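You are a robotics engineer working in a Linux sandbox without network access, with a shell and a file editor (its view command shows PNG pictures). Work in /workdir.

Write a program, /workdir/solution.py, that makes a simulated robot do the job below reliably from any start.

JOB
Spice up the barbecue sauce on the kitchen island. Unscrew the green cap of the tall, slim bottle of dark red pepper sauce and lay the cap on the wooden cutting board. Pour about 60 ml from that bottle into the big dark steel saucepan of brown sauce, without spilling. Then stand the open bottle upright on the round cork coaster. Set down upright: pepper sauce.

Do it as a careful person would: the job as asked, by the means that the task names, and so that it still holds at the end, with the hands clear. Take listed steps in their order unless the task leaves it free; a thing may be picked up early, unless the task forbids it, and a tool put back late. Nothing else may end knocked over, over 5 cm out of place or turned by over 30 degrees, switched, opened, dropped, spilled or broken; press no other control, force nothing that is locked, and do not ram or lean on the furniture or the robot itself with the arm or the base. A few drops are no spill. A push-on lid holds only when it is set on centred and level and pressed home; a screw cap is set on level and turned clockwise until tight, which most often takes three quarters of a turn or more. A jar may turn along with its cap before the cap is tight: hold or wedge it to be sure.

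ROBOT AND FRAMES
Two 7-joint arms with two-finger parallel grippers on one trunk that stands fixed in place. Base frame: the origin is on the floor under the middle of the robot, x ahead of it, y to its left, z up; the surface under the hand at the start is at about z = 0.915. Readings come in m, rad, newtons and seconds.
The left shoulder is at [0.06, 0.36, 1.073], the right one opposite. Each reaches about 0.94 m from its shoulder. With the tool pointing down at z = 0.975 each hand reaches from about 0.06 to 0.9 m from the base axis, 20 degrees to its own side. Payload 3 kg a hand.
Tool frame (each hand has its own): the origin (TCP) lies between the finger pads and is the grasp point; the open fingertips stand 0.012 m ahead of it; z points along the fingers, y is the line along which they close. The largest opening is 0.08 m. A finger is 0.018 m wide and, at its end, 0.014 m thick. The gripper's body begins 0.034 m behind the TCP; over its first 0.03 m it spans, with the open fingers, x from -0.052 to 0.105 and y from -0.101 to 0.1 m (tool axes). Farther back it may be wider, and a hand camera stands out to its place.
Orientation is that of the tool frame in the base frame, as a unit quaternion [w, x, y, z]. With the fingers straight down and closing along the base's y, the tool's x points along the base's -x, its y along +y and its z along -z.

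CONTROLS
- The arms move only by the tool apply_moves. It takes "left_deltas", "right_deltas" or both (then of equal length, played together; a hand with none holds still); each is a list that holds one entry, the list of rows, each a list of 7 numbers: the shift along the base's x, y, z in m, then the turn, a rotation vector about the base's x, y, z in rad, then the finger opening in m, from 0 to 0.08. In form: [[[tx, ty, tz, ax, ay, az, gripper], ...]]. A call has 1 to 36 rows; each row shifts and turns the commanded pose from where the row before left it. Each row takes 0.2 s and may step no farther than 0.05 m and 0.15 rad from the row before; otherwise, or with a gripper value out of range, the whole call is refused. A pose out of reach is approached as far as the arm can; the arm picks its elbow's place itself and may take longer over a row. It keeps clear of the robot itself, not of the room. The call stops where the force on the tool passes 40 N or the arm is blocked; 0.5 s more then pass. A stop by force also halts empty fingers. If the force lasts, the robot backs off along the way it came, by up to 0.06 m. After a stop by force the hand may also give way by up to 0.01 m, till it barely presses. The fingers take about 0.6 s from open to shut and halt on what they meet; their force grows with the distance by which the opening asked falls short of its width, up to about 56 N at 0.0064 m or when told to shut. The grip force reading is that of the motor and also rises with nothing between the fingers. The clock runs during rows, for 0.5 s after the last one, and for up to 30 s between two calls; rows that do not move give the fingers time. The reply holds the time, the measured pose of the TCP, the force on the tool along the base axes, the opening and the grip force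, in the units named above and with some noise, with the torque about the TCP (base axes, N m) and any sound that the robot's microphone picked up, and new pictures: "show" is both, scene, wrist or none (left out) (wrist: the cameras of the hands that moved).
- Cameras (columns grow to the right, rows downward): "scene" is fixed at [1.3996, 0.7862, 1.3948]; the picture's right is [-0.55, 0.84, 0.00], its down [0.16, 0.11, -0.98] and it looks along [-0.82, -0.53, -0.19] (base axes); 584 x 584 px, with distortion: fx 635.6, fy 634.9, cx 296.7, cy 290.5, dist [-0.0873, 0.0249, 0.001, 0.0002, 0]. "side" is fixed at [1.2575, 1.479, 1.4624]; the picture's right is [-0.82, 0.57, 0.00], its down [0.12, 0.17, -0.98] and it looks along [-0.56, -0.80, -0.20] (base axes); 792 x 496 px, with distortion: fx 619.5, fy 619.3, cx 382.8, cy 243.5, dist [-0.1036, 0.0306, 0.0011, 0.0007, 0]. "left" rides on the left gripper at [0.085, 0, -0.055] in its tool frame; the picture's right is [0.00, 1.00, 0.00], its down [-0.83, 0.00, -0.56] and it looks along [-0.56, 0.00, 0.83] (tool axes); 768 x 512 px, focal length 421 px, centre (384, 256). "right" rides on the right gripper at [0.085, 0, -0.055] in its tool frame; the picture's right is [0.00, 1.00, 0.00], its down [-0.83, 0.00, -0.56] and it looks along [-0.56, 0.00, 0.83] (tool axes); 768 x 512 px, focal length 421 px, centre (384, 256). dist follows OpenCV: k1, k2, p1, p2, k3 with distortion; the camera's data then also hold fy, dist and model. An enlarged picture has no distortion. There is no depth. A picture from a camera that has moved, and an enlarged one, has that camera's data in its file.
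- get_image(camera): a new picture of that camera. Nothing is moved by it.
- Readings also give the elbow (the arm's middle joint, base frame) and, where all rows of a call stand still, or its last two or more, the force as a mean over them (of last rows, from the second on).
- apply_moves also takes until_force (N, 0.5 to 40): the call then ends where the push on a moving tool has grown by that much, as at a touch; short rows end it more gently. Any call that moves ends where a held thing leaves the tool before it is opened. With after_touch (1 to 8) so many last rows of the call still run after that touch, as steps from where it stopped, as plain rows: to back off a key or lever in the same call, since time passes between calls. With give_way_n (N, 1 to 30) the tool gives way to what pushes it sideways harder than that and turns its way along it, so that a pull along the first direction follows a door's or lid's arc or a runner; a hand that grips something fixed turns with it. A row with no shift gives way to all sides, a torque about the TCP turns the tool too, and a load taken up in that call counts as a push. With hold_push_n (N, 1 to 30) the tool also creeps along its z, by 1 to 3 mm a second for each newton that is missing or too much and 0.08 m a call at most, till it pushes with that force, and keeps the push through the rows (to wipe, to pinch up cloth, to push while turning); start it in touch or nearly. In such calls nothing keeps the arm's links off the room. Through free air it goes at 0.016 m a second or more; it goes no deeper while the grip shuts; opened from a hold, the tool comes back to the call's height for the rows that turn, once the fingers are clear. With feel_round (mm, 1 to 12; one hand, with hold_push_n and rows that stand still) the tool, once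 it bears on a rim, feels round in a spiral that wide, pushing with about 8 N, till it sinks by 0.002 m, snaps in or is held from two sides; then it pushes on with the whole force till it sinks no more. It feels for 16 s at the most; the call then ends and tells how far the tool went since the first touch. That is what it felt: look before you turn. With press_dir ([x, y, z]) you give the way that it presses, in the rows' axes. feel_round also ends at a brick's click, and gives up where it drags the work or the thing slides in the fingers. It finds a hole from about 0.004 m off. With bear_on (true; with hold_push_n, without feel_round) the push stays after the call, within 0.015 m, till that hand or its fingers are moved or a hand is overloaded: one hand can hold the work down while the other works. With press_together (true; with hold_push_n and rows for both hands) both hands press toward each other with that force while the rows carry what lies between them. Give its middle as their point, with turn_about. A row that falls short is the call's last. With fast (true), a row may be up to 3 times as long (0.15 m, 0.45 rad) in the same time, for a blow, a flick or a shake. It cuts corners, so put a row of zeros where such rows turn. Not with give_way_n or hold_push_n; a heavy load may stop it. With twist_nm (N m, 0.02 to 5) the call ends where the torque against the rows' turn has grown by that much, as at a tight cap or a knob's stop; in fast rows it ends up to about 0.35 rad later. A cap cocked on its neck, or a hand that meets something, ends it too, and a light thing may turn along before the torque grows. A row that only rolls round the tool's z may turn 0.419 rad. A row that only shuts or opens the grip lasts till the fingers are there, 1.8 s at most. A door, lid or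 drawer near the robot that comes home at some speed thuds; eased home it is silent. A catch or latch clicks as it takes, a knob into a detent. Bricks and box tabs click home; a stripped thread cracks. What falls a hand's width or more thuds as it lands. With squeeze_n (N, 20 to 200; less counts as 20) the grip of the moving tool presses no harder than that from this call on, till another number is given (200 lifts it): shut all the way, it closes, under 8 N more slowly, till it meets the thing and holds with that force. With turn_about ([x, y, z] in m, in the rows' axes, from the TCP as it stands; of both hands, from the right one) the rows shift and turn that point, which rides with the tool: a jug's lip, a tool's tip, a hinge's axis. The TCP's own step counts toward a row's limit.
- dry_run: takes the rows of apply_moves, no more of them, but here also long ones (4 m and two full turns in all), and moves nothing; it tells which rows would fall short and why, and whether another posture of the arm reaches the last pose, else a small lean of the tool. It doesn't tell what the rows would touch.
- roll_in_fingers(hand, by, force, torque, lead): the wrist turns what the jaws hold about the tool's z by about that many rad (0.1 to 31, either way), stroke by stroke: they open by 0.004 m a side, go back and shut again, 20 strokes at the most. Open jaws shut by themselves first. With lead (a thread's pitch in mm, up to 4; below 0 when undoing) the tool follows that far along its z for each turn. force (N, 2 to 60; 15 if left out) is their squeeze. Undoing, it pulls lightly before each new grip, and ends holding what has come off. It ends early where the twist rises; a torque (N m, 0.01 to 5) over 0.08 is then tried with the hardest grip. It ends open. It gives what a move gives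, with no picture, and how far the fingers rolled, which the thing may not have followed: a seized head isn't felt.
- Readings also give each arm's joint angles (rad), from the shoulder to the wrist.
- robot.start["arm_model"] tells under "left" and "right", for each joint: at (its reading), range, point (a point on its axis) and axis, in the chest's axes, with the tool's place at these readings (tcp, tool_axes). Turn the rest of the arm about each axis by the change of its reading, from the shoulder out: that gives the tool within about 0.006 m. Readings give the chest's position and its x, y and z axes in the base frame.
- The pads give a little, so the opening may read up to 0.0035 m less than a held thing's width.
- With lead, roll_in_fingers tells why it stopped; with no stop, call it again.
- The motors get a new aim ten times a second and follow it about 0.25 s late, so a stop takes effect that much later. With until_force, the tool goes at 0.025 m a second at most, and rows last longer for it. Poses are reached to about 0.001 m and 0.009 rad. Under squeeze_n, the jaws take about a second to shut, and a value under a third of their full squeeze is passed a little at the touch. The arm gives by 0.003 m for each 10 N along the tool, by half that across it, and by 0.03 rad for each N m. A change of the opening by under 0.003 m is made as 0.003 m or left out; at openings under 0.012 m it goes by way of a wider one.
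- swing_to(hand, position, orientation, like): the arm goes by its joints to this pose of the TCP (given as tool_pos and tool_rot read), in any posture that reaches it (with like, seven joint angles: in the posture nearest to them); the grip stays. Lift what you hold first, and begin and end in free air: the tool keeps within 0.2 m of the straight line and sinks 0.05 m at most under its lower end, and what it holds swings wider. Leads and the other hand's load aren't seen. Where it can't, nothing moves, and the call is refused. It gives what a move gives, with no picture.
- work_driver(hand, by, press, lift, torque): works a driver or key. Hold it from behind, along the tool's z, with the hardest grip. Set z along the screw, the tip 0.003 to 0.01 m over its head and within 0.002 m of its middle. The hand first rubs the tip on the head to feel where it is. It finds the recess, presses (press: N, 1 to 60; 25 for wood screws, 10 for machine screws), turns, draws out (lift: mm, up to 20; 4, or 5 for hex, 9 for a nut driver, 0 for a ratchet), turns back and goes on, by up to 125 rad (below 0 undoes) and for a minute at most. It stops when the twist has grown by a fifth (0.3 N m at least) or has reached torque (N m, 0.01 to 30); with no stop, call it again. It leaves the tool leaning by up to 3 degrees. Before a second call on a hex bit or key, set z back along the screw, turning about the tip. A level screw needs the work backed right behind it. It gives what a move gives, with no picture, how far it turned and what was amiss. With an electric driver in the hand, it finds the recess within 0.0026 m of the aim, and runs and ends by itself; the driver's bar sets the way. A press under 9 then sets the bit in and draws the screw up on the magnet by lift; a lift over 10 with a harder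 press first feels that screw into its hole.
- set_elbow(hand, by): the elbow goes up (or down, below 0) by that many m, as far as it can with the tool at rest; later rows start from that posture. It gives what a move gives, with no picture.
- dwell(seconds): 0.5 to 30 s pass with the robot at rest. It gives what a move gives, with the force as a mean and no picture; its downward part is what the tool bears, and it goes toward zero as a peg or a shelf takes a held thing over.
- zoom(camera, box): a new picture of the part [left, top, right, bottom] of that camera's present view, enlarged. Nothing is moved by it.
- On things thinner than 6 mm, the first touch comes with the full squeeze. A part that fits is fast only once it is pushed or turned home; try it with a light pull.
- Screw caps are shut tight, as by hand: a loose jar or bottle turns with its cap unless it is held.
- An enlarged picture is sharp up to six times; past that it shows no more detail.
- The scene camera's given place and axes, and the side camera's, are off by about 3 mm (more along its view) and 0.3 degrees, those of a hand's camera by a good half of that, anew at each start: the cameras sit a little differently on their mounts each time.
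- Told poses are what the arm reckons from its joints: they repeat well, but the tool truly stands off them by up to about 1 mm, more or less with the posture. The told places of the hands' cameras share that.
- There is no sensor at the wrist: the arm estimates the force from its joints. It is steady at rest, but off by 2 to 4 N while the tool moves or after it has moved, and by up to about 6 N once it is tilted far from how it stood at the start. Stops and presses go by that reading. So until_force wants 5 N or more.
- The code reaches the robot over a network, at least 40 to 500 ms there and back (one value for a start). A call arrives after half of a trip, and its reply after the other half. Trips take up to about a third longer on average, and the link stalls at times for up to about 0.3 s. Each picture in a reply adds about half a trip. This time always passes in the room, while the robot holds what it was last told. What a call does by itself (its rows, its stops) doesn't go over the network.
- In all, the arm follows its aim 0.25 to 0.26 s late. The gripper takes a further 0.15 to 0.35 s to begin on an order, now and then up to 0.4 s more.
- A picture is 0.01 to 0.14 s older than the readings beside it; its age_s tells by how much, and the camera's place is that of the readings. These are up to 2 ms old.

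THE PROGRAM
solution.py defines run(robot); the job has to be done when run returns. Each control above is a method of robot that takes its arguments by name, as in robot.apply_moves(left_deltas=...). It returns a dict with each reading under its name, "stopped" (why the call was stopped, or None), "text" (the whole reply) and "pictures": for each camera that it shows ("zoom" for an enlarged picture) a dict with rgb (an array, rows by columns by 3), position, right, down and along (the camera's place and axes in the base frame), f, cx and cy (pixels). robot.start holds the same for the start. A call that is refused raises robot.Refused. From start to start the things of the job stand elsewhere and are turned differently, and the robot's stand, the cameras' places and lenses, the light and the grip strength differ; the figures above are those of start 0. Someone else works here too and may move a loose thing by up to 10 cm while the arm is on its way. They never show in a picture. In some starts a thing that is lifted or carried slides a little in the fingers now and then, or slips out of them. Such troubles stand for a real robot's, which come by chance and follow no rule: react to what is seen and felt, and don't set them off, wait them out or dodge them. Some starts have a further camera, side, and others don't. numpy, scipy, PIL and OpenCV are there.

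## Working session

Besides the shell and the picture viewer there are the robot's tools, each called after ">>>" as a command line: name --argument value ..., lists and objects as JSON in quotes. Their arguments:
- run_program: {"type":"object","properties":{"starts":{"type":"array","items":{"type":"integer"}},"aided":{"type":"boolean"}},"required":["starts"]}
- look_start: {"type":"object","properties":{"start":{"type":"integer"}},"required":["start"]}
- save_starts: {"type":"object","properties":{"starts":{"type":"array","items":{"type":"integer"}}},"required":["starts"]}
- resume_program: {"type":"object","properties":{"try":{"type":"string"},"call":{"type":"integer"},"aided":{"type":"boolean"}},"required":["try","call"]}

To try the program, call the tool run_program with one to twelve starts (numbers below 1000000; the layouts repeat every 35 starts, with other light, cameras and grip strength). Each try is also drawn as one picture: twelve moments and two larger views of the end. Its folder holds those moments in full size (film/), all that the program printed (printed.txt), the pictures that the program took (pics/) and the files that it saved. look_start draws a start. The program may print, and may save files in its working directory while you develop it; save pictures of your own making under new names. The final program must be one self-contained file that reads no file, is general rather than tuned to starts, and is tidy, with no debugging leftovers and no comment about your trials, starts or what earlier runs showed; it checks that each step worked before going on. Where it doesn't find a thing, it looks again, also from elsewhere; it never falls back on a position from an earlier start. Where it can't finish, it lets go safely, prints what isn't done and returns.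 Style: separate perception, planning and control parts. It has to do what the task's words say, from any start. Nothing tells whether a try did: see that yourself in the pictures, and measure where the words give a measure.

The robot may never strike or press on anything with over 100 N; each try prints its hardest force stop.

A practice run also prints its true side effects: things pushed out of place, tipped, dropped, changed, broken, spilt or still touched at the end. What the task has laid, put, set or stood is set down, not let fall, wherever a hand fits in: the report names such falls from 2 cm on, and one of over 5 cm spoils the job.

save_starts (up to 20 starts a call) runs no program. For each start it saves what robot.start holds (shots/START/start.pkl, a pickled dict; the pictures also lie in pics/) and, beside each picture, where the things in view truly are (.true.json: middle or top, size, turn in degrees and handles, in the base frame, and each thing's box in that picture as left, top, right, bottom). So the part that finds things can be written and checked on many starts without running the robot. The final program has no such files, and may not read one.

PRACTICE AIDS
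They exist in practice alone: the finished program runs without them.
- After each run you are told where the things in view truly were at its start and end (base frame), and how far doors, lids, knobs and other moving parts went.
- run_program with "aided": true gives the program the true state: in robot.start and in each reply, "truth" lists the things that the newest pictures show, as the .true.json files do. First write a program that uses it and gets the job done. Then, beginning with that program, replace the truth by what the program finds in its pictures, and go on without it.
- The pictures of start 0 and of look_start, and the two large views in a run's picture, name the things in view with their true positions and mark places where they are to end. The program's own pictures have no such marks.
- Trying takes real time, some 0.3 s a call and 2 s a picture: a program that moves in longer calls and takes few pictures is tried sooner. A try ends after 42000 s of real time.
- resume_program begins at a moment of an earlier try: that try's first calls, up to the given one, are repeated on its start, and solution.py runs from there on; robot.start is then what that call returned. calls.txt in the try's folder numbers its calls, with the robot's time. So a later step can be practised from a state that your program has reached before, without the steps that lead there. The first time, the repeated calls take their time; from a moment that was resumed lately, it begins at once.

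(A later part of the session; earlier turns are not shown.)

View /workdir/my/t.png

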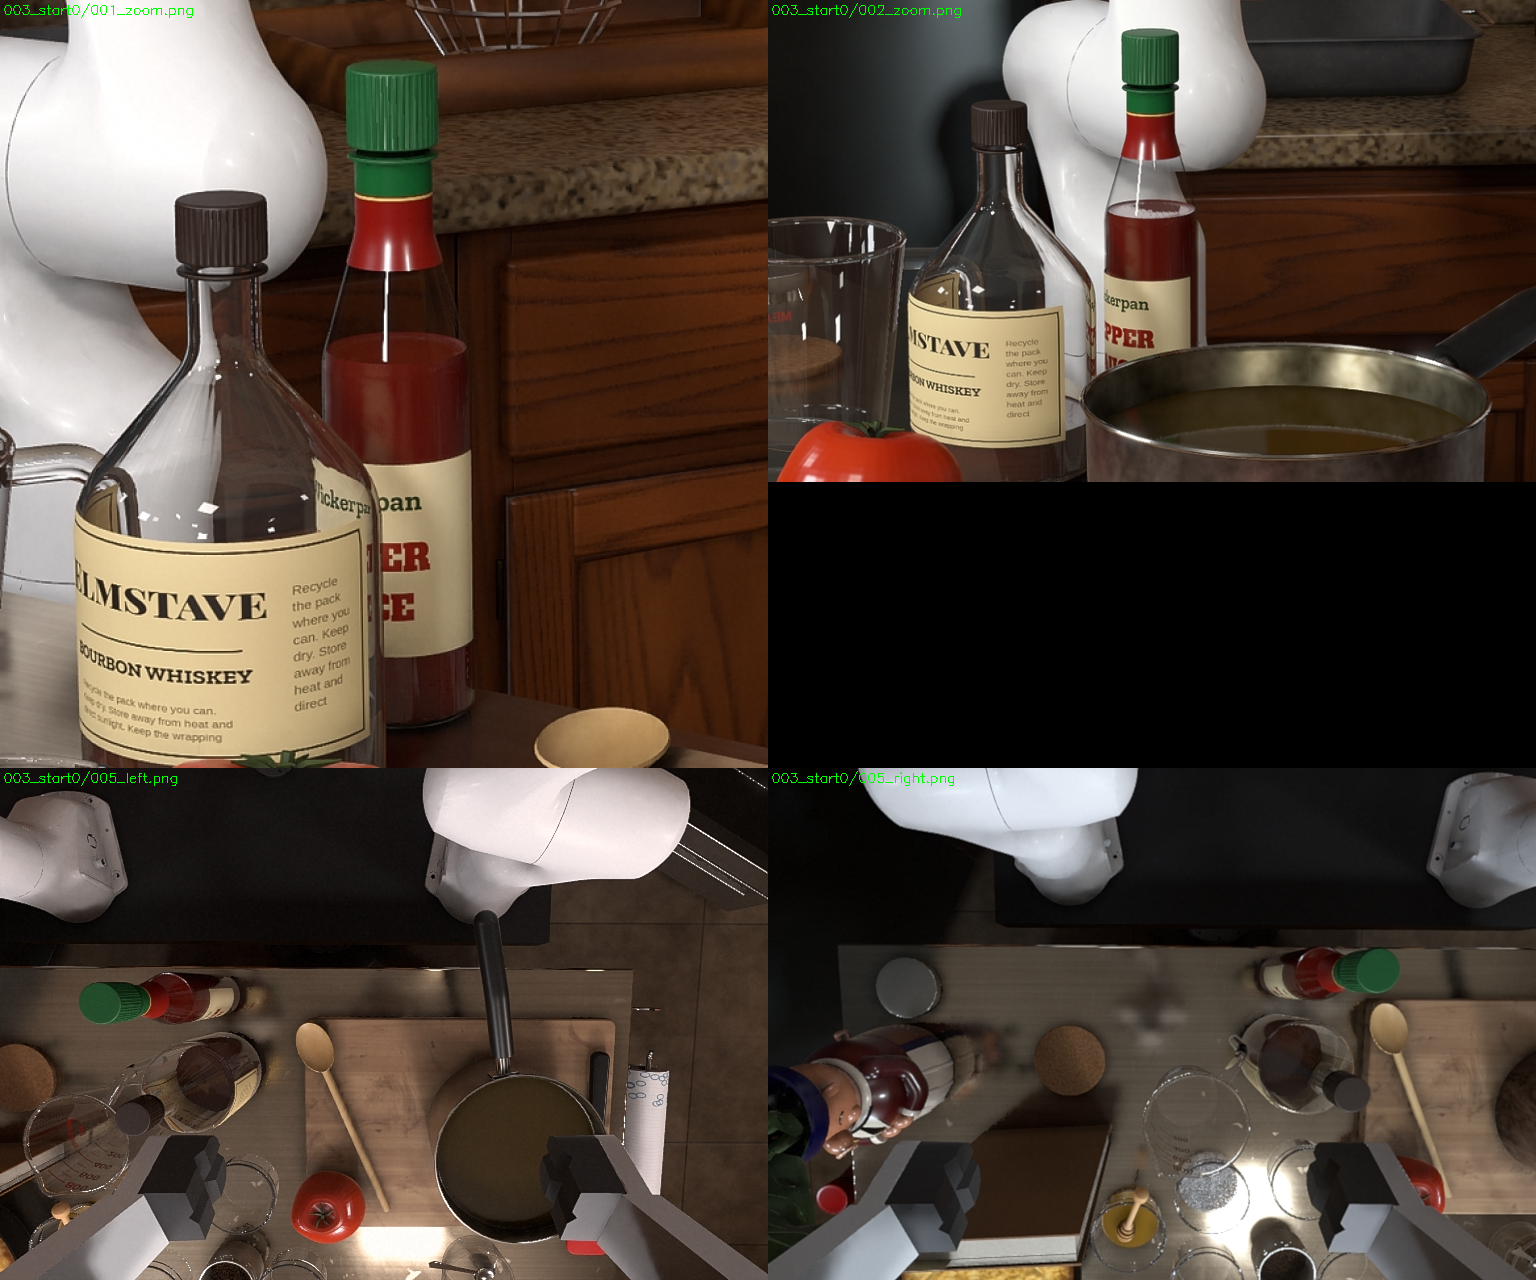

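```bash
cd /workdir; cat > my/kin.py <<'E'
import numpy as np,pickle,json,glob
from scipy.spatial.transform import Rotation as Rot
def rod(a,t):
    K=np.array([[0,-a[2],a[1]],[a[2],0,-a[0]],[-a[1],a[0],0]]); return np.eye(3)+np.sin(t)*K+(1-np.cos(t))*K@K
class Arm:
    def __init__(s,m,chest=(0,0,1.073)):
        s.at=np.array(m['at']); s.rng=np.array(m['range']); s.pt=np.array(m['point'])+chest; s.ax=np.array(m['axis']); s.ax/=np.linalg.norm(s.ax,axis=1)[:,None]
        s.tcp=np.array(m['tcp'])+chest; s.R=Rot.from_matrix(np.array(m['tool_axes']).T).as_matrix()
    def fk(s,q):
        R=np.eye(3);t=np.zeros(3);P=[];A=[]
        for i in range(7):
            P.append(R@s.pt[i]+t);A.append(R@s.ax[i])
            r=rod(s.ax[i],q[i]-s.at[i]); t=t+R@(s.pt[i]-r@s.pt[i]); R=R@r
        return R@s.tcp+t,R@s.R,np.array(P),np.array(A)
    def ik(s,p,R,q,it=60):
        q=np.array(q,float)
        for _ in range(it):
            p0,R0,P,A=s.fk(q); e=np.r_[p-p0,0.3*Rot.from_matrix(R@R0.T).as_rotvec()]
            if np.linalg.norm(e)<5e-4: return q
            J=np.vstack([np.cross(A,p0-P).T,0.3*A.T])
            d=J.T@np.linalg.solve(J@J.T+1e-4*np.eye(6),e); d*=min(1,0.4/np.abs(d).max())
            q=np.clip(q+d,s.rng[:,0]+.03,s.rng[:,1]-.03)
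        return None
def load(s):
    st=pickle.load(open(f'/workdir/shots/{s}/start.pkl','rb')); T={}
    for f in sorted(glob.glob(f'/workdir/shots/{s}/pics/*.true.json')):
        for t in json.load(open(f))['things']: T[t['name']]=t
    return st,T
if __name__=='__main__':
    st,T=load(0)
    for h in('left','right'):
        a=Arm(st['arm_model'][h]); np.set_printoptions(precision=4,suppress=True)
        q=np.zeros(7); p,R,P,A=a.fk(q); print(h,p,'\n',R,'\n',np.hstack([P,A]))
    # pole
    def ray(p,u,v):
        import cv2
        K=np.array([[p['f'],0,p['cx']],[0,p['fy'],p['cy']],[0,0,1]]); x,y=cv2.undistortPoints(np.array([[[u,v]]],float),K,p['dist'])[0,0]
        return p['position'],p['along']+x*p['right']+y*p['down']
    o1,d1=ray(st['pictures']['scene'],368,250); s2,_=load(8); o2,d2=ray(s2['pictures']['side'],(1690-1320)*1.2,(1080-880)*496/440)
    t=np.linalg.solve(np.c_[d1[:2],-d2[:2]],o2[:2]-o1[:2]); print(o1+t[0]*d1,o2+t[1]*d2)
    s3,_=load(3); o,d=ray(s3['pictures']['side'],405*1.2,(483-440)*496/440); print([ (o+k*d).round(2) for k in (1.6,1.7,1.8)])
E
python3 my/kin.py
```

```text
left [-0.0279  0.3601  1.98  ] 
 [[ 1.      0.0001  0.0002]
 [-0.0001  1.      0.0001]
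 [-0.0002 -0.0001  1.    ]] 
 [[ 0.06    0.36    1.073   0.      0.     -1.    ]
 [ 0.06    0.36    1.073   0.      1.      0.    ]
 [ 0.0601  0.36    1.389  -0.      0.0001 -1.    ]
 [ 0.1425  0.3599  1.389   0.      1.      0.    ]
 [ 0.0601  0.36    1.773  -0.0001 -0.0001 -1.    ]
 [ 0.0601  0.36    1.773   0.      1.     -0.    ]
 [-0.0279  0.36    1.88   -0.0002 -0.0001 -1.    ]]
right [-0.0281 -0.3601  1.98  ] 
 [[ 1.  0.  0.]
 [-0.  1. -0.]
 [-0.  0.  1.]] 
 [[ 0.06   -0.36    1.073   0.      0.      1.    ]
 [ 0.06   -0.36    1.073  -0.      1.      0.    ]
 [ 0.06   -0.36    1.389  -0.      0.      1.    ]
 [ 0.1425 -0.36    1.389   0.      1.      0.    ]
 [ 0.06   -0.3601  1.773   0.     -0.0001  1.    ]
 [ 0.06   -0.3601  1.773   0.      1.      0.    ]
 [-0.028  -0.3601  1.88    0.     -0.      1.    ]]
[-0.1907 -0.0099  1.1609] [-0.1907 -0.0099  0.8327]
[array([-0.02,  0.09,  1.59]), array([-0.09,  0.02,  1.56]), array([-0.17, -0.04,  1.53])]
```

```bash
cd /workdir; cat > my/ak.py <<'E'
import numpy as np
from kin import load
RNG=np.array([[-2.86234,2.86234],[-1.72788,1.72788],[-2.86234,2.86234],[0.10472,3.03687],[-2.86234,2.86234],[-0.57596,3.12414],[-3.64774,2.07694]])
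SG={'right':np.ones(7),'left':np.array([-1,1,-1,1,-1,1,-1.])}
SH={'right':np.array([.06,-.36,1.073]),'left':np.array([.06,.36,1.073])}
def Rz(a):
    a=np.asarray(a,float);c,s,o=np.cos(a),np.sin(a),np.zeros_like(a); return np.stack([c,-s,o,s,c,o,o,o,o+1],-1).reshape(a.shape+(3,3))
def Ry(a):
    a=np.asarray(a,float);c,s,o=np.cos(a),np.sin(a),np.zeros_like(a); return np.stack([c,o,s,o,o+1,o,-s,o,c],-1).reshape(a.shape+(3,3))
def Rx(a):
    a=np.asarray(a,float);c,s,o=np.cos(a),np.sin(a),np.zeros_like(a); return np.stack([o+1,o,o,o,c,-s,o,s,c],-1).reshape(a.shape+(3,3))
U=np.array([.0825,0,.316]);F=np.array([-.0825,0,.384]);H=np.array([-.088,0,.207])
def ik(h,p,R,n=120,margin=0.05):
    q7=np.linspace(RNG[6,0],RNG[6,1],n)*SG[h][6]
    R6=R@Rz(-q7); v=p-R6@H-SH[h]; d2=(v*v).sum(1)
    c=(d2-U@U-F@F)/(2*np.linalg.norm(U)*np.linalg.norm(F))
    with np.errstate(invalid='ignore'):
        q4=np.arccos(c)+np.arctan2(U[0],U[2])-np.arctan2(F[0],F[2])
        v4=Ry(-q4)@U+F; v6=np.einsum('nji,nj->ni',R6,v); out=[]
        s5=np.arcsin(-v6[:,1]/v4[:,0])
    for q5 in (s5,np.pi-s5):
        q6=np.arctan2(v4[:,0]*np.cos(q5),v4[:,2])-np.arctan2(v6[:,0],v6[:,2])
        R3=R6@Ry(-q6)@Rz(-q5)@Ry(-q4)
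        for sg in(1,-1):
            q2=sg*np.arccos(np.clip(R3[:,2,2],-1,1)); q1=np.arctan2(sg*R3[:,1,2],sg*R3[:,0,2]); q3=np.arctan2(sg*R3[:,2,1],-sg*R3[:,2,0])
            out.append(np.c_[q1,q2,q3,q4,q5,q6,q7]*SG[h])
    q=np.vstack(out); q=q[np.isfinite(q).all(1)]; mid=RNG.mean(1); q=(q-mid+np.pi)%(2*np.pi)-np.pi+mid
    return q[lim(q)>margin]
def lim(q): return np.minimum(q-RNG[:,0],RNG[:,1]-q).min(-1)
def frames(h,q):
    q=np.atleast_2d(q)*SG[h]; S=np.broadcast_to(SH[h],(len(q),3))
    R1=Rz(q[:,0]);R2=R1@Ry(q[:,1]);R3=R2@Rz(q[:,2]);E=S+R3@U;R4=R3@Ry(q[:,3]);W=E+R4@F;R5=R4@Rz(q[:,4]);R6=R5@Ry(q[:,5]);T=W+R6@H;R7=R6@Rz(q[:,6])
    return [(S,R1),(S,R2),(S,R3),(E,R4),(W,R5),(W,R6),(T,R7)]
def L(a,b,n,r): return [list(np.array(a)+(np.array(b)-np.array(a))*t)+[r] for t in np.linspace(0,1,n)]
SPH=[L((0,0,-.3),(0,0,-.1),4,.07)+L((0,-.065,0),(0,.065,0),3,.063),
     L((0,0,.08),(0,0,.25),3,.062),[],
     L((0,-.06,0),(0,.06,0),3,.06)+L((-.0825,0,.08),(-.0825,0,.16),2,.06),
     L((0,0,-.17),(0,0,-.06),3,.045)+L((0,-.06,0),(0,.06,0),3,.055),
     L((-.088,0,-.035),(-.088,0,.085),4,.048),
     L((0,-.075,-.062),(0,.075,-.062),6,.03)+L((0,-.075,-.09),(0,.075,-.09),4,.03)+[[.085,0,-.06,.022],[.05,0,-.08,.02],[-.035,0,-.06,.02]]]
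def spheres(h,q):
    C=[];r=[];k=[]
    for i,((o,R),s) in enumerate(zip(frames(h,q),SPH)):
        if s: s=np.array(s); C.append(o[:,None]+np.einsum('nij,mj->nmi',R,s[:,:3])); r+=list(s[:,3]); k+=[i]*len(s)
    return np.concatenate(C,1),np.array(r),np.array(k)
def cyl(C,c,r,top):
    a=np.linalg.norm(C[...,:2]-c,axis=-1)-r;b=C[...,2]-top
    return np.where((a>0)&(b>0),np.hypot(a,b),np.maximum(a,b))
def box(C,lo,hi):
    d=np.maximum(np.array(lo)-C,C-np.array(hi)); return np.linalg.norm(np.maximum(d,0),axis=-1)+np.minimum(d.max(-1),0)
def env(C,off):
    C=C-off
    d={'table':box(C,(.21,-.65,0),(1,.55,.915)),'whis':np.minimum(cyl(C,(.363,-.037),.056,1.04),cyl(C,(.363,-.037),.02,1.138)),'jug':cyl(C,(.42,-.165),.068,1.04),
    'book':box(C,(.47,-.455,0),(.51,-.27,1.19)),'vase':cyl(C,(.387,-.56),.078,1.146),'greens':box(C,(.33,-.65,1.14),(.49,-.45,1.313)),'pan':cyl(C,(.435,.349),.1,1.055),'handle':box(C,(.17,.28,1.0),(.34,.345,1.086)),
    'board':box(C,(.285,.083,0),(.591,.515,.937)),'tomato':cyl(C,(.541,.121),.045,1.006)}
    return d
def clear(h,q,off):
    C,r,k=spheres(h,q); o='left' if h=='right' else 'right'
    d=env(C,off); d['pole']=cyl(C,(-.19,0),.035,1.7); d['other']=np.minimum(cyl(C,SH[o][:2],.075,1.4),np.linalg.norm(C-SH[o],axis=-1)-.125)
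    d={n:(v-r)[:,k>0].min(1) for n,v in d.items()}
    a=k>=4;b=k<=1
    d['self']=(np.linalg.norm(C[:,a,None]-C[:,None,b],axis=-1)-r[a,None]-r[None,b]).min((1,2))
    return d
def side(psi,up,al=0):
    R=Rz(psi)@Ry(np.pi/2+al)
    return R@Rz(np.pi) if up else R
E
cat > my/scan.py <<'E'
from ak import *
import sys
PS=list(range(-105,91,15))
print(' '*34,' '.join(f'{p:4d}' for p in PS))
for s in [0,1,3,4,5,13,17,21,22,25,27,32]:
    st,T=load(s); off=np.array(T['wooden cutting board']['centre'])-[0.438,0.299,0.926]
    for n,z in(('pepper sauce bottle',1.03),('cork coaster',1.038)):
      p=np.array(T[n]['centre']);p[2]=z
      for h in('right','left'):
        for up in(0,1):
            o=''
            for ps in PS:
                q=ik(h,p,side(np.radians(ps),up),margin=.12)
                if not len(q): o+='    .';continue
                d=clear(h,q,off); m=np.min(list(d.values()),0); o+=f'{m.max()*1000:5.0f}' if m.max()>0 else '    x'
            if up==int(sys.argv[1]): print(f'{s:2d} {n[:4]} {p[0]:.2f} {p[1]:5.2f} {h:5s} up{up}     ',o)
E
cd my; python3 scan.py 0; python3 scan.py 1
```

```text
                                   -105  -90  -75  -60  -45  -30  -15    0   15   30   45   60   75   90
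 0 pepp 0.26 -0.04 right up0          x    x    7    8    8    9   11    .   11    9    .    .    .    x
 0 pepp 0.26 -0.04 left  up0          x    x    7    .    8    9   11   12   11    x    x    x    x    x
 0 cork 0.38 -0.33 right up0          x    x    x    .    .    x    .    .    .    .    x    .    x    x
 0 cork 0.38 -0.33 left  up0          x    x    .    .    x    x    x    x    x    .    .    .    .    .
 1 pepp 0.52 -0.16 right up0          x    x    x    3    8    8    8    8    .    .    8    8    8    8
 1 pepp 0.52 -0.16 left  up0          x    x    x    .    .    8    8    8    8    8    8    8    .    .
 1 cork 0.58 -0.27 right up0          x    x    x    x    4   16   16    .    .   16   16   16    x    x
 1 cork 0.58 -0.27 left  up0          x    x    x    .    .   16   16   16   16    .    .    .    .    .
 3 pepp 0.25 -0.13 right up0          x    x    x    4    8    9    .    .    5    .    .    .    .    x
 3 pepp 0.25 -0.13 left  up0          x    x    .    .    8    9   12    x    x    x    x    x    x    x
 3 cork 0.26 -0.36 right up0          x    x    x    .    .    .    .    .    .    .    .    .    x    x
 3 cork 0.26 -0.36 left  up0          x    x    .    x    x    x    x    x    x    .    .    .    .    .
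 4 pepp 0.27 -0.16 right up0          x    x    x    x    3    8    .    8    .    .    .    .    .    .
 4 pepp 0.27 -0.16 left  up0          x    x    .    .    3    8    5    x    x    x    x    x    x    .
 4 cork 0.38 -0.34 right up0          x    x    x    .    .    x    .    .    .    .    x    .    x    x
 4 cork 0.38 -0.34 left  up0          x    x    .    .    x    x    x    x    x    .    .    .    .    .
 5 pepp 0.26  0.04 right up0          x    x    x    x    x    x   10   11   10    9    8    .    .    x
 5 pepp 0.26  0.04 left  up0          x    x    .    .    .    9   10    .   10    9    8    8    x    x
 5 cork 0.36 -0.31 right up0          x    x    x    x    .    x    .    .    .    .    x    .    x    x
 5 cork 0.36 -0.31 left  up0          x    x    .    .    5    6    x    x    x    x    .    .    .    .
13 pepp 0.30 -0.09 right up0          x    x    7    8    8    9    .   12   11    .    .    .    8    x
13 pepp 0.30 -0.09 left  up0          x    x    7    .    8    9   11   12    x    x    x    x    x    x
13 cork 0.35 -0.40 right up0          x    x    1    .    x    .    .    .    .    7    .    9    6    x
13 cork 0.35 -0.40 left  up0          x    x    .    .    x    x    x    x    .    .    .    .    .    .
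17 pepp 0.27 -0.21 right up0          x    x    x    7    8    x    .    .    .    .    .    .    .    .
17 pepp 0.27 -0.21 left  up0          x    x    .    .    8    8    x    x    x    x    x    x    .    .
17 cork 0.31 -0.35 right up0          x    x    x    .    .    .    .    .    .    .    .    .    x    x
17 cork 0.31 -0.35 left  up0          x    x    .    .    x    x    x    x    x    .    .    .    .    .
21 pepp 0.25  0.06 right up0          x    x    x    x    x    x    6   12   12    9    8    .    .    x
21 pepp 0.25  0.06 left  up0          x    .    .    .    .    9   12    .   12    9    8    4    x    x
21 cork 0.33 -0.30 right up0          x    x    x    x    .    x    .    .    .    .    .    .    .    x
21 cork 0.33 -0.30 left  up0          x    x    .    .   16    x    x    x    x    x    .    .    .    .
22 pepp 0.24 -0.04 right up0          x    x    x    8   10   15   18    .   18   15    .    .    .    x
22 pepp 0.24 -0.04 left  up0          x    x    .    .   10   15   18   20   18    x    x    x    x    x
22 cork 0.26 -0.24 right up0          x    x    x    8    4    .    .    .    .    .    .    .    .    .
22 cork 0.26 -0.24 left  up0          x    x    .    .    x    x    x    x    x    x    x    .    .    .
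25 pepp 0.27 -0.22 right up0          x    x    1    8    8    .    .    .    .    .    .    .    .    .
25 pepp 0.27 -0.22 left  up0          x    x    .    .    8    5    x    x    x    x    x    x    .    .
25 cork 0.33 -0.35 right up0          x    x    x    .    .    .    .    .    .    .    .    .    x    x
25 cork 0.33 -0.35 left  up0          x    x    .    .    1    x    x    x    x    .    .    .    .    .
27 pepp 0.24 -0.20 right up0          x    x    3    8    9   10    .    .    .    .    .    .    .    .
27 pepp 0.24 -0.20 left  up0          x    x    .    .    9    8    x    x    x    x    x    x    .    .
27 cork 0.39 -0.33 right up0          x    x    x    .    .    x    .    .    .    .    x    .    x    x
27 cork 0.39 -0.33 left  up0          x    x    .    .    x    x    x    x    x    .    .    .    .    .
32 pepp 0.45  0.02 right up0          x    x    x    4    8    9   11   12   11    9    .    8    8    x
32 pepp 0.45  0.02 left  up0          x    x    x    4    .    .   11   12   11    9    8    8    8    x
32 cork 0.53 -0.26 right up0          x    x    x    8   16   16   16   16    .   16    4    x    x    x
32 cork 0.53 -0.26 left  up0          x    x    x    .    .   16   16   16   16   16    .    .    .    .
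                                   -105  -90  -75  -60  -45  -30  -15    0   15   30   45   60   75   90
 0 pepp 0.26 -0.04 right up1          x    x    7   30   51   60   61   61   59   32    .    .    .    x
 0 pepp 0.26 -0.04 left  up1          x    x    7    .   51   60   61   61   61   32    x    x    x    x
 0 cork 0.38 -0.33 right up1          x    x    x    x    .    .    .    .    .    .    x    .    x    x
 0 cork 0.38 -0.33 left  up1          x    x    .    .    x    x    x    x    x    .    .    .    .    .
 1 pepp 0.52 -0.16 right up1          x    x    x    3   23   43   60   60    .    .   60   60   54   29
 1 pepp 0.52 -0.16 left  up1          x    x    x    .    .   43   60   60   60   60   60   60    .    .
 1 cork 0.58 -0.27 right up1          x    x    x    x    4   26   51    .    .   54   33   22    x    x
 1 cork 0.58 -0.27 left  up1          x    x    x    .    .   26   51   68   68    .    .    .    .    .
 3 pepp 0.25 -0.13 right up1          x    x    x    4   28   51   40    .    .    .    .    .    .    x
 3 pepp 0.25 -0.13 left  up1          x    x    .    .   28   51   50   36    5    x    x    x    x    x
 3 cork 0.26 -0.36 right up1          x    x    x    .    .    .    .    .    .    .    .    .    x    x
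 3 cork 0.26 -0.36 left  up1          x    x    .    x    x    x    x    x    x    .    .    .    .    .
 4 pepp 0.27 -0.16 right up1          x    x    x    x    3   28    .    .    .    .    .    .    .    .
 4 pepp 0.27 -0.16 left  up1          x    x    .    .    3   28   34   24    x    x    x    x    x    .
 4 cork 0.38 -0.34 right up1          x    x    x    x    .    .    .    .    .    .    x    .    x    x
 4 cork 0.38 -0.34 left  up1          x    x    .    .    x    x    x    x    x    .    .    .    .    .
 5 pepp 0.26  0.04 right up1          x    x    x    x    x   27   61   61   61   53   32    .    .    x
 5 pepp 0.26  0.04 left  up1          x    x    .    .    .   27   61   61   61   53   32    9    x    x
 5 cork 0.36 -0.31 right up1          x    x    x    x    .    x    .    .    .    .    x    .    x    x
 5 cork 0.36 -0.31 left  up1          x    x    .    .    5   24    x    x    x    x    .    .    .    .
13 pepp 0.30 -0.09 right up1          x    x    7   30   51   60   61    .   39    .    .    .   10    x
13 pepp 0.30 -0.09 left  up1          x    x    7    .   51   60   61   61   40    x    x    x    x    x
13 cork 0.35 -0.40 right up1          x    x    1    .    .    .    .    .    .    7    .    9    6    x
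13 cork 0.35 -0.40 left  up1          x    x    .    .   14    x    x    x    .    .    .    .    .    .
17 pepp 0.27 -0.21 right up1          x    x    x    7   27    x    .    .    .    .    .    .    .    .
17 pepp 0.27 -0.21 left  up1          x    x    .    .   27   13    x    x    x    x    x    x    .    .
17 cork 0.31 -0.35 right up1          x    x    x    .    .    .    .    .    .    .    .    .    x    x
17 cork 0.31 -0.35 left  up1          x    x    .    .    x    x    x    x    x    .    .    .    .    .
21 pepp 0.25  0.06 right up1          x    x    x    x    x   16   61   62   61   51   28    .    .    x
21 pepp 0.25  0.06 left  up1          x    x    .    .    .   16   61   62   61   51   28    4    x    x
21 cork 0.33 -0.30 right up1          x    x    x    x    .    .    .    .    .    .    .    .    .    x
21 cork 0.33 -0.30 left  up1          x    x    .    .   18   10    x    x    x    x    .    .    .    .
22 pepp 0.24 -0.04 right up1          x    x    x   27   55   63   64   65   53   37    .    .    .    x
22 pepp 0.24 -0.04 left  up1          x    x    .    .   58   63   64   65   64   37    x    x    x    x
22 cork 0.26 -0.24 right up1          x    x    x    8    4    .    .    .    .    .    .    .    .    .
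22 cork 0.26 -0.24 left  up1          x    x    .    .    x    x    x    x    x    x    x    .    .    .
25 pepp 0.27 -0.22 right up1          x    x    1   13   33    .    .    .    .    .    .    .    .    .
25 pepp 0.27 -0.22 left  up1          x    x    .    .   24    5    x    x    x    x    x    x    .    .
25 cork 0.33 -0.35 right up1          x    x    x    .    .    .    .    .    .    .    .    .    x    x
25 cork 0.33 -0.35 left  up1          x    x    .    .    1    x    x    x    x    .    .    .    .    .
27 pepp 0.24 -0.20 right up1          x    x    3   23   42   10    .    .    .    .    .    .    .    .
27 pepp 0.24 -0.20 left  up1          x    x    .    .   25    8    x    x    x    x    x    x    .    .
27 cork 0.39 -0.33 right up1          x    x    x    x    .    x    .    .    .    .    x    .    x    x
27 cork 0.39 -0.33 left  up1          x    x    .    .    x    x    x    x    x    .    .    .    .    .
32 pepp 0.45  0.02 right up1          x    x    x    4   28   50   61   62   61   60    .   34   12    x
32 pepp 0.45  0.02 left  up1          x    x    x    4    .    .   61   62   61   60   59   34   12    x
32 cork 0.53 -0.26 right up1          x    x    x    8   29   47   68   68    .   23    4    x    x    x
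32 cork 0.53 -0.26 left  up1          x    x    x    .    .   47   68   68   44   23    .    .    .    .
```

```bash
cd /workdir/my; cat > scan2.py <<'E'
from ak import *
np.set_printoptions(precision=2,suppress=True,linewidth=200)
def down(yaw): return Rz(yaw)@Ry(np.pi)
def best(h,p,R,off,other=None,f=None):
    q=ik(h,p,R,n=240,margin=.1)
    if f is not None and len(q): q=q[f(q)]
    if not len(q): return None
    d=clear(h,q,off)
    if other is not None:
        C,r,k=spheres(h,q); C2,r2,k2=spheres(*other); D=np.linalg.norm(C[:,:,None]-C2[0][None,None],axis=-1)-r[:,None]-r2
        D[:,(k==6)[:,None]&(k2==6)[None]]=1; d['arm']=D.min((1,2))
    rob=np.min([d[n] for n in d if n in('self','pole','other','arm')],0)
    sc=np.minimum(np.minimum(rob,.08)/.08,np.minimum(lim(q),.5)/.5)+.05*lim(q); i=sc.argmax()
    e=min((v[i],n) for n,v in d.items() if n not in('self','pole','other','arm'))
    return q[i],rob[i],lim(q[i]),e,frames(h,q[i])[3][0][0]
def show(t,b): print(t,'-' if b is None else f'{b[0]} rob {b[1]:.3f} lim {b[2]:.2f} env {b[3][0]:.3f} {b[3][1]} elbow {b[4]}')
if __name__=='__main__':
  for s in [0,21,4,25,1,32]:
    st,T=load(s); off=np.array(T['wooden cutting board']['centre'])-[0.438,0.299,0.926]
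    p=np.array(T['pepper sauce bottle']['centre']);p[2]=1.02; print(s,p)
    for ps in(-50,-35,-20,0):
        b=best('right',p,side(np.radians(ps),1),off,f=lambda q:np.abs(q[:,0])<2.2); show(f' grasp {ps}',b)
        if b and ps==-35:
            for yw in(0,-45,-90): show(f'    cap {yw}',best('left',np.r_[p[:2],1.158],down(np.radians(yw)),off,('right',b[0])))
    pan=np.array([.435,.349,0])+off
    for ps in(-15,10):
      for th in(0,80):
        R=side(np.radians(ps),1)@Rz(-np.radians(th)); d=Rz(np.radians(ps))[:,1]
        show(f' pour {ps} {th}',best('right',pan-d*.18+[0,0,1.11 if th else 1.2],R,off,f=lambda q:np.abs(q[:,0])<2.2))
E
python3 scan2.py
```

```text
0 [ 0.26 -0.04  1.02]
 grasp -50 [ 0.57  0.45  0.99  2.21 -1.    2.27 -0.29] rob 0.051 lim 0.83 env 0.044 whis elbow [ 0.17 -0.21  1.34]
 grasp -35 [ 0.26  0.68  1.39  2.37 -1.28  2.42 -0.27] rob 0.081 lim 0.67 env 0.050 table elbow [ 0.24 -0.23  1.31]
    cap 0 [-0.24 -0.87  0.99  2.18  0.7   1.55  0.52] rob -0.055 lim 0.86 env 0.076 whis elbow [-0.13  0.24  1.31]
    cap -45 [-0.22 -0.84  0.99  2.18  0.67  1.53 -0.25] rob -0.062 lim 0.86 env 0.069 whis elbow [-0.13  0.25  1.32]
    cap -90 [-0.22 -0.85  0.99  2.18  0.68  1.53 -1.04] rob -0.060 lim 0.86 env 0.053 whis elbow [-0.13  0.25  1.32]
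 grasp -20 [ 0.1   0.57  1.55  2.57 -1.45  2.26 -0.39] rob 0.127 lim 0.47 env 0.051 table elbow [ 0.22 -0.26  1.34]
 grasp 0 [ 1.84 -0.18 -0.23  2.83 -1.55  1.63 -0.49] rob 0.104 lim 0.21 env 0.052 table elbow [ 0.07 -0.33  1.4 ]
 pour -15 0 [ 0.62  0.32  0.84  1.86 -1.71  1.8  -1.06] rob 0.027 lim 1.15 env 0.075 handle elbow [ 0.15 -0.22  1.36]
 pour -15 80 [ 0.62  0.48  0.86  1.91 -1.78  1.89 -2.31] rob -0.014 lim 1.08 env 0.003 handle elbow [ 0.18 -0.2   1.33]
 pour 10 0 [-0.73 -0.5   1.62  2.01 -1.67  0.62 -0.82] rob 0.124 lim 1.02 env 0.062 whis elbow [-0.   -0.19  1.35]
 pour 10 80 [-0.88 -0.61  1.81  2.06 -1.73  0.66 -2.  ] rob 0.100 lim 0.98 env 0.038 whis elbow [-0.   -0.16  1.32]
21 [0.25 0.06 1.02]
 grasp -50 [ 1.76  0.49 -0.27  1.91 -0.84  2.03 -0.63] rob -0.038 lim 1.09 env 0.050 table elbow [ 0.04 -0.14  1.31]
 grasp -35 [ 1.04  0.43  0.59  2.08 -1.18  2.12 -0.51] rob 0.001 lim 0.96 env 0.050 table elbow [ 0.12 -0.17  1.33]
    cap 0 [ 1.86 -0.83 -0.64  2.42 -0.46  1.46  1.45] rob 0.015 lim 0.62 env 0.042 handle elbow [0.16 0.53 1.34]
    cap -45 [ 2.21 -1.07 -0.8   2.39 -0.69  1.64  0.9 ] rob 0.011 lim 0.65 env 0.014 handle elbow [0.26 0.53 1.27]
    cap -90 [ 2.2  -1.06 -0.8   2.39 -0.68  1.63  0.11] rob 0.009 lim 0.65 env 0.015 handle elbow [0.25 0.53 1.28]
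 grasp -20 [ 1.72  0.24 -0.12  2.3  -1.23  1.77 -0.58] rob 0.057 lim 0.74 env 0.051 table elbow [ 0.05 -0.21  1.36]
 grasp 0 [-0.21 -0.28  1.79  2.54 -1.41  1.35 -0.56] rob 0.102 lim 0.50 env 0.052 table elbow [-0.03 -0.26  1.37]
 pour -15 0 [ 1.49  0.38 -0.14  1.66 -1.5   1.6  -1.11] rob -0.004 lim 1.35 env 0.075 handle elbow [ 0.09 -0.17  1.34]
 pour -15 80 [ 1.56  0.49 -0.22  1.71 -1.46  1.56 -2.35] rob -0.048 lim 1.24 env 0.003 handle elbow [ 0.08 -0.14  1.31]
 pour 10 0 [-0.88 -0.66  1.73  1.86 -1.46  0.55 -0.92] rob 0.095 lim 1.07 env 0.055 whis elbow [-0.01 -0.15  1.31]
 pour 10 80 [ 1.78  0.41 -0.71  1.91 -1.82  0.93 -2.14] rob 0.076 lim 1.04 env 0.034 whis elbow [ 0.07 -0.17  1.34]
4 [ 0.27 -0.16  1.02]
 grasp -50 [-0.12  0.89  1.59  2.53 -1.08  2.6   0.04] rob 0.086 lim 0.50 env -0.005 whis elbow [ 0.31 -0.31  1.27]
 grasp -35 [-0.16  1.08  1.69  2.7  -1.3   2.75 -0.05] rob 0.067 lim 0.34 env 0.014 greens elbow [ 0.34 -0.32  1.23]
    cap 0 [-0.49 -0.5   1.43  1.84  0.5   1.41  0.83] rob -0.062 lim 1.20 env 0.089 whis elbow [-0.03  0.22  1.36]
    cap -45 [-0.49 -0.5   1.43  1.83  0.51  1.41  0.04] rob -0.063 lim 1.20 env 0.072 whis elbow [-0.03  0.22  1.36]
    cap -90 [-0.49 -0.51  1.42  1.83  0.51  1.41 -0.75] rob -0.061 lim 1.20 env 0.092 whis elbow [-0.03  0.22  1.35]
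 grasp -20 [-0.41  0.75  1.95  2.93 -1.48  2.36 -0.34] rob 0.021 lim 0.11 env 0.029 greens elbow [ 0.27 -0.37  1.32]
 grasp 0 -
 pour -15 0 [ 0.62  0.32  0.84  1.86 -1.71  1.8  -1.06] rob 0.027 lim 1.15 env 0.075 handle elbow [ 0.15 -0.22  1.36]
 pour -15 80 [ 0.62  0.48  0.86  1.91 -1.78  1.89 -2.31] rob -0.014 lim 1.08 env 0.003 handle elbow [ 0.18 -0.2   1.33]
 pour 10 0 [-0.73 -0.5   1.62  2.01 -1.67  0.62 -0.82] rob 0.124 lim 1.02 env 0.062 whis elbow [-0.   -0.19  1.35]
 pour 10 80 [-0.88 -0.61  1.81  2.06 -1.73  0.66 -2.  ] rob 0.100 lim 0.98 env 0.038 whis elbow [-0.   -0.16  1.32]
25 [ 0.27 -0.22  1.02]
 grasp -50 [-0.28  1.23  1.65  2.65 -1.    2.86  0.33] rob 0.040 lim 0.26 env -0.012 greens elbow [ 0.37 -0.36  1.18]
 grasp -35 [-0.29  1.35  1.72  2.84 -1.24  2.97  0.11] rob 0.021 lim 0.16 env -0.019 greens elbow [ 0.38 -0.37  1.16]
    cap 0 [-0.8  -0.55  1.72  1.61  0.54  1.46  0.88] rob -0.012 lim 1.14 env 0.088 handle elbow [-0.    0.18  1.34]
    cap -45 [ 0.29  0.3   1.07  1.63 -0.27  1.37  0.62] rob -0.015 lim 1.41 env 0.046 handle elbow [0.17 0.25 1.36]
    cap -90 [ 0.3   0.3   1.06  1.63 -0.26  1.37 -0.17] rob -0.017 lim 1.41 env 0.047 handle elbow [0.16 0.25 1.36]
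 grasp -20 -
 grasp 0 -
 pour -15 0 [ 0.62  0.32  0.84  1.86 -1.71  1.8  -1.06] rob 0.027 lim 1.15 env 0.075 handle elbow [ 0.15 -0.22  1.36]
 pour -15 80 [ 0.62  0.48  0.86  1.91 -1.78  1.89 -2.31] rob -0.014 lim 1.08 env 0.003 handle elbow [ 0.18 -0.2   1.33]
 pour 10 0 [-0.73 -0.5   1.62  2.01 -1.67  0.62 -0.82] rob 0.124 lim 1.02 env 0.062 whis elbow [-0.   -0.19  1.35]
 pour 10 80 [-0.88 -0.61  1.81  2.06 -1.73  0.66 -2.  ] rob 0.100 lim 0.98 env 0.038 whis elbow [-0.   -0.16  1.32]
1 [ 0.52 -0.16  1.02]
 grasp -50 [ 1.05  0.24 -0.21  2.3  -1.42  1.61 -0.61] rob 0.190 lim 0.73 env 0.018 whis elbow [ 0.15 -0.24  1.36]
 grasp -35 [ 2.16  0.58 -1.42  2.48 -1.41  0.99 -0.56] rob 0.124 lim 0.56 env 0.036 whis elbow [ 0.02 -0.16  1.33]
    cap 0 [ 0.87  0.47 -0.04  1.18  0.02  1.48  0.83] rob 0.096 lim 1.08 env 0.108 whis elbow [0.2  0.2  1.32]
    cap -45 [ 0.81  0.47  0.04  1.18 -0.02  1.48  0.06] rob 0.077 lim 1.08 env 0.102 whis elbow [0.21 0.2  1.32]
    cap -90 [ 0.83  0.47  0.02  1.18 -0.01  1.48 -0.73] rob 0.094 lim 1.08 env 0.109 whis elbow [0.21 0.2  1.32]
 grasp -20 [-0.87 -0.73  1.56  2.57 -1.74  0.71 -0.29] rob 0.092 lim 0.47 env 0.050 table elbow [-0.01 -0.15  1.31]
 grasp 0 [-0.86 -0.86  1.52  2.62 -2.41  0.61  0.33] rob 0.070 lim 0.42 env 0.050 table elbow [-0.03 -0.13  1.28]
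 pour -15 0 [ 0.89  0.73  0.19  1.14 -1.77  1.34 -1.28] rob 0.201 lim 1.00 env 0.075 handle elbow [ 0.22 -0.14  1.26]
 pour -15 80 [ 0.92  0.8   0.14  1.21 -1.79  1.35 -2.52] rob 0.181 lim 0.93 env 0.003 handle elbow [ 0.22 -0.13  1.23]
 pour 10 0 [ 0.88  0.71 -0.15  1.12 -1.86  0.61 -1.11] rob 0.227 lim 1.00 env 0.044 whis elbow [ 0.24 -0.16  1.26]
 pour 10 80 [ 1.04  0.82 -0.39  1.18 -1.89  0.59 -2.26] rob 0.228 lim 0.91 env 0.032 whis elbow [ 0.23 -0.13  1.23]
32 [0.45 0.02 1.02]
 grasp -50 [ 0.96  0.52  0.23  1.88 -1.29  1.96 -0.68] rob 0.116 lim 1.16 env 0.020 whis elbow [ 0.17 -0.16  1.31]
 grasp -35 [ 0.92  0.38  0.27  2.1  -1.46  1.78 -0.65] rob 0.112 lim 0.94 env 0.043 whis elbow [ 0.16 -0.19  1.34]
    cap 0 [ 1.79 -0.25 -0.98  1.99 -0.22  1.3   0.88] rob 0.073 lim 1.05 env 0.083 whis elbow [0.13 0.38 1.39]
    cap -45 [ 1.84 -0.27 -1.03  1.99 -0.24  1.3   0.11] rob 0.078 lim 1.02 env 0.060 whis elbow [0.14 0.38 1.39]
    cap -90 [ 1.76 -0.24 -0.96  1.99 -0.2   1.3  -0.7 ] rob 0.076 lim 1.05 env 0.059 whis elbow [0.13 0.38 1.39]
 grasp -20 [-0.95 -0.51  2.02  2.29 -1.38  1.14 -0.63] rob 0.114 lim 0.74 env 0.051 table elbow [ 0.01 -0.17  1.33]
 grasp 0 [-0.71 -0.62  1.71  2.44 -1.78  0.8  -0.34] rob 0.093 lim 0.59 env 0.052 table elbow [-0.03 -0.17  1.32]
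 pour -15 0 [ 0.91  0.84  0.38  1.   -1.87  1.49 -1.35] rob 0.149 lim 0.89 env 0.075 handle elbow [ 0.21 -0.12  1.23]
 pour -15 80 [ 0.93  0.9   0.32  1.08 -1.87  1.5  -2.59] rob 0.125 lim 0.83 env 0.003 handle elbow [ 0.22 -0.11  1.21]
 pour 10 0 [ 1.03  0.74 -0.24  1.11 -1.73  0.68 -1.16] rob 0.227 lim 0.99 env 0.043 whis elbow [ 0.22 -0.14  1.25]
 pour 10 80 [ 1.04  0.81 -0.23  1.18 -1.87  0.73 -2.35] rob 0.219 lim 0.92 env 0.032 whis elbow [ 0.22 -0.12  1.23]
```

```bash
cd /workdir/my; cat > scan3.py <<'E'
from scan2 import *
f=lambda q:(np.abs(q[:,0])<1.6)&(np.abs(q[:,2])<1.8)
z=np.zeros(3)
for H in([.36,-.05],[.40,-.05],[.38,-.1]):
  a=best('right',np.r_[H,1.40],down(0),z,f=f); show(f'{H} top',a)
  for ps in(-90,-70,-50):
    show(f'   side {ps}',best('left',np.r_[H,1.26],side(np.radians(ps),1),z,('right',a[0]),f=f))
for off in([0,-.05,0],[0,.05,0],[.25,.05,0],[.2,.1,0]):
    off=np.array(off);pan=np.array([.435,.349,0])+off; print(off)
    for ps,sg in((-90,1),(-65,1),(-40,1),(-90,-1),(-65,-1)):
      for th in(0,80):
        R=side(np.radians(ps),1)@Rz(sg*np.radians(th)); d=-sg*Rz(np.radians(ps))[:,1]
        show(f' pour {ps} {sg} {th}',best('left',pan-d*.18+[0,0,1.11 if th else 1.2],R,off,f=f))
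E
python3 scan3.py
```

```text
[0.36, -0.05] top [ 0.84 -0.22 -0.03  1.45 -0.01  1.92  0.81] rob 0.227 lim 1.21 env 0.181 greens elbow [ 0.07 -0.35  1.4 ]
   side -90 [ 1.57 -0.66 -0.64  2.47  1.8   0.51  0.88] rob 0.083 lim 0.57 env 0.071 whis elbow [0.11 0.5  1.36]
   side -70 [ 0.35 -0.64  0.48  2.53  2.36  0.67  0.98] rob 0.098 lim 0.51 env 0.072 whis elbow [-0.08  0.37  1.37]
   side -50 [-0.25 -1.2   1.05  2.52  2.55  0.6   1.53] rob 0.051 lim 0.31 env 0.073 whis elbow [-0.19  0.22  1.23]
[0.4, -0.05] top [ 0.7  -0.13  0.03  1.35  0.    1.92  0.74] rob 0.228 lim 1.20 env 0.170 greens elbow [ 0.09 -0.33  1.4 ]
   side -90 [ 1.58 -0.58 -0.74  2.39  1.72  0.6   0.93] rob 0.085 lim 0.64 env 0.074 handle elbow [0.12 0.48 1.37]
   side -70 [ 0.43 -0.51  0.34  2.45  2.3   0.67  0.9 ] rob 0.094 lim 0.56 env 0.071 whis elbow [-0.03  0.37  1.39]
   side -50 [-0.37 -1.14  1.07  2.47  2.57  0.67  1.48] rob 0.051 lim 0.29 env 0.068 whis elbow [-0.17  0.19  1.24]
[0.38, -0.1] top [ 0.71 -0.28 -0.02  1.51 -0.01  1.92  0.69] rob 0.226 lim 1.21 env 0.196 greens elbow [ 0.05 -0.37  1.4 ]
   side -90 [ 1.5  -0.42 -0.6   2.33  1.9   0.64  0.88] rob 0.083 lim 0.71 env 0.067 whis elbow [0.1  0.43 1.39]
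   side -70 [ 0.07 -0.56  0.75  2.39  2.43  0.71  1.  ] rob 0.099 lim 0.44 env 0.067 whis elbow [-0.06  0.31  1.37]
   side -50 [-0.37 -1.1   1.15  2.35  2.63  0.54  1.45] rob 0.038 lim 0.24 env 0.067 whis elbow [-0.16  0.19  1.25]
[ 0.   -0.05  0.  ]
 pour -90 1 0 [-0.76  0.17  0.5   1.96  1.36  1.76  1.02] rob 0.211 lim 1.05 env 0.079 handle elbow [0.18 0.42 1.37]
 pour -90 1 80 [-0.14  0.28 -0.16  2.    1.41  1.82 -0.56] rob 0.209 lim 1.04 env 0.048 pan elbow [0.22 0.4  1.35]
 pour -65 1 0 [ 0.95 -0.32 -1.26  2.25  1.39  1.28  1.  ] rob 0.194 lim 0.79 env 0.102 handle elbow [0.08 0.47 1.38]
 pour -65 1 80 [-1.35  0.1   0.95  2.29  1.54  1.49 -0.61] rob 0.191 lim 0.74 env 0.048 pan elbow [0.14 0.42 1.38]
 pour -40 1 0 [ 0.64 -0.71 -0.93  2.53  1.51  0.7   0.9 ] rob 0.155 lim 0.51 env 0.117 pan elbow [-0.03  0.51  1.35]
 pour -40 1 80 [ 0.86 -0.73 -1.22  2.58  1.55  0.7  -0.75] rob 0.128 lim 0.46 env 0.048 pan elbow [-0.01  0.55  1.33]
 pour -90 -1 0 [-1.59 -1.03  0.55  2.8   1.07  2.85  0.57] rob 0.045 lim 0.24 env 0.050 handle elbow [0.11 0.13 1.3 ]
 pour -90 -1 80 [-1.49 -0.85  0.66  2.92  1.01  2.56  1.77] rob 0.018 lim 0.11 env 0.036 handle elbow [0.1  0.16 1.33]
 pour -65 -1 0 [ 0.96 -1.49 -0.98  2.88 -2.71 -0.4  -1.4 ] rob 0.035 lim 0.15 env 0.059 handle elbow [-0.06  0.65  1.14]
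 pour -65 -1 80 -
[0.   0.05 0.  ]
 pour -90 1 0 [-0.47  0.26 -0.01  1.8   1.33  1.99  1.02] rob 0.218 lim 1.05 env 0.050 handle elbow [0.2  0.43 1.36]
 pour -90 1 80 [-0.52  0.38  0.06  1.85  1.26  1.92 -0.53] rob 0.216 lim 1.18 env 0.042 handle elbow [0.23 0.45 1.34]
 pour -65 1 0 [-0.7   0.06  0.08  2.08  1.47  1.72  1.  ] rob 0.205 lim 0.96 env 0.064 handle elbow [0.14 0.42 1.38]
 pour -65 1 80 [ 0.12  0.26 -0.79  2.12  1.56  1.85 -0.58] rob 0.202 lim 0.92 env 0.048 pan elbow [0.2  0.4  1.36]
 pour -40 1 0 [ 0.47 -0.45 -1.05  2.37  1.43  1.08  0.98] rob 0.185 lim 0.67 env 0.091 handle elbow [0.   0.47 1.38]
 pour -40 1 80 [ 0.78 -0.43 -1.42  2.42  1.45  1.09 -0.63] rob 0.174 lim 0.62 env 0.048 pan elbow [0.03 0.5  1.36]
 pour -90 -1 0 [-1.58 -0.6   0.46  2.59  0.81  2.63  0.47] rob 0.078 lim 0.45 env 0.061 handle elbow [0.1  0.24 1.38]
 pour -90 -1 80 [-1.58 -0.44  0.55  2.7   0.74  2.37  1.72] rob 0.058 lim 0.34 env 0.036 handle elbow [0.1  0.29 1.39]
 pour -65 -1 0 -
 pour -65 -1 80 -
[0.25 0.05 0.  ]
 pour -90 1 0 -
 pour -90 1 80 -
 pour -65 1 0 [-0.52  0.82  0.23  1.01  1.43  1.47  1.33] rob 0.226 lim 0.74 env 0.108 pan elbow [0.32 0.49 1.23]
 pour -65 1 80 [-0.19  0.9  -0.38  1.09  1.85  1.68 -0.2 ] rob 0.227 lim 0.82 env 0.048 pan elbow [0.34 0.45 1.21]
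 pour -40 1 0 [-1.13  0.6   0.93  1.58  1.39  0.86  1.09] rob 0.224 lim 0.98 env 0.117 pan elbow [0.21 0.53 1.31]
 pour -40 1 80 [-0.5   0.52  0.07  1.64  1.79  1.19 -0.46] rob 0.223 lim 1.07 env 0.048 pan elbow [0.26 0.47 1.31]
 pour -90 -1 0 [ 0.99  0.17 -1.64  2.13  1.32  2.2   0.88] rob 0.201 lim 0.90 env 0.082 handle elbow [0.16 0.36 1.39]
 pour -90 -1 80 [ 1.23 -1.44 -1.51  2.32  0.15  1.17 -3.36] rob 0.189 lim 0.28 env 0.036 handle elbow [0.03 0.68 1.12]
 pour -65 -1 0 [ 0.27 -0.43 -0.56  2.53  1.49  1.29  0.98] rob 0.167 lim 0.51 env 0.059 handle elbow [0.01 0.42 1.39]
 pour -65 -1 80 [ 1.2  -1.48 -1.44  2.71  0.22  0.37 -3.38] rob 0.124 lim 0.25 env -0.043 handle elbow [0.02 0.68 1.11]
[0.2 0.1 0. ]
 pour -90 1 0 -
 pour -90 1 80 -
 pour -65 1 0 [-0.8   0.74  0.49  1.19  1.26  1.47  1.29] rob 0.228 lim 0.79 env 0.110 pan elbow [0.27 0.53 1.26]
 pour -65 1 80 [-0.66  0.79  0.24  1.25  1.4   1.54 -0.27] rob 0.228 lim 0.94 env 0.048 pan elbow [0.29 0.52 1.24]
 pour -40 1 0 [-1.34  0.56  1.01  1.68  1.35  0.96  1.09] rob 0.222 lim 0.98 env 0.117 pan elbow [0.17 0.54 1.32]
 pour -40 1 80 [-0.44  0.47 -0.14  1.73  1.8   1.36 -0.46] rob 0.220 lim 1.06 env 0.048 pan elbow [0.25 0.46 1.32]
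 pour -90 -1 0 [-1.59 -0.05  0.85  2.16  1.14  2.2   0.86] rob 0.200 lim 0.88 env 0.082 handle elbow [0.12 0.4  1.39]
 pour -90 -1 80 [ 0.6   0.86 -1.58  2.14  1.33  2.76  1.77] rob 0.201 lim 0.31 env 0.036 handle elbow [0.3  0.29 1.28]
 pour -65 -1 0 [-0.58 -0.43 -0.    2.59  1.49  1.69  0.98] rob 0.158 lim 0.45 env 0.059 handle elbow [0.01 0.33 1.39]
 pour -65 -1 80 [ 0.92 -1.47 -1.42  2.77  0.23  0.57 -3.38] rob 0.106 lim 0.25 env -0.043 handle elbow [-0.06  0.66  1.12]
```

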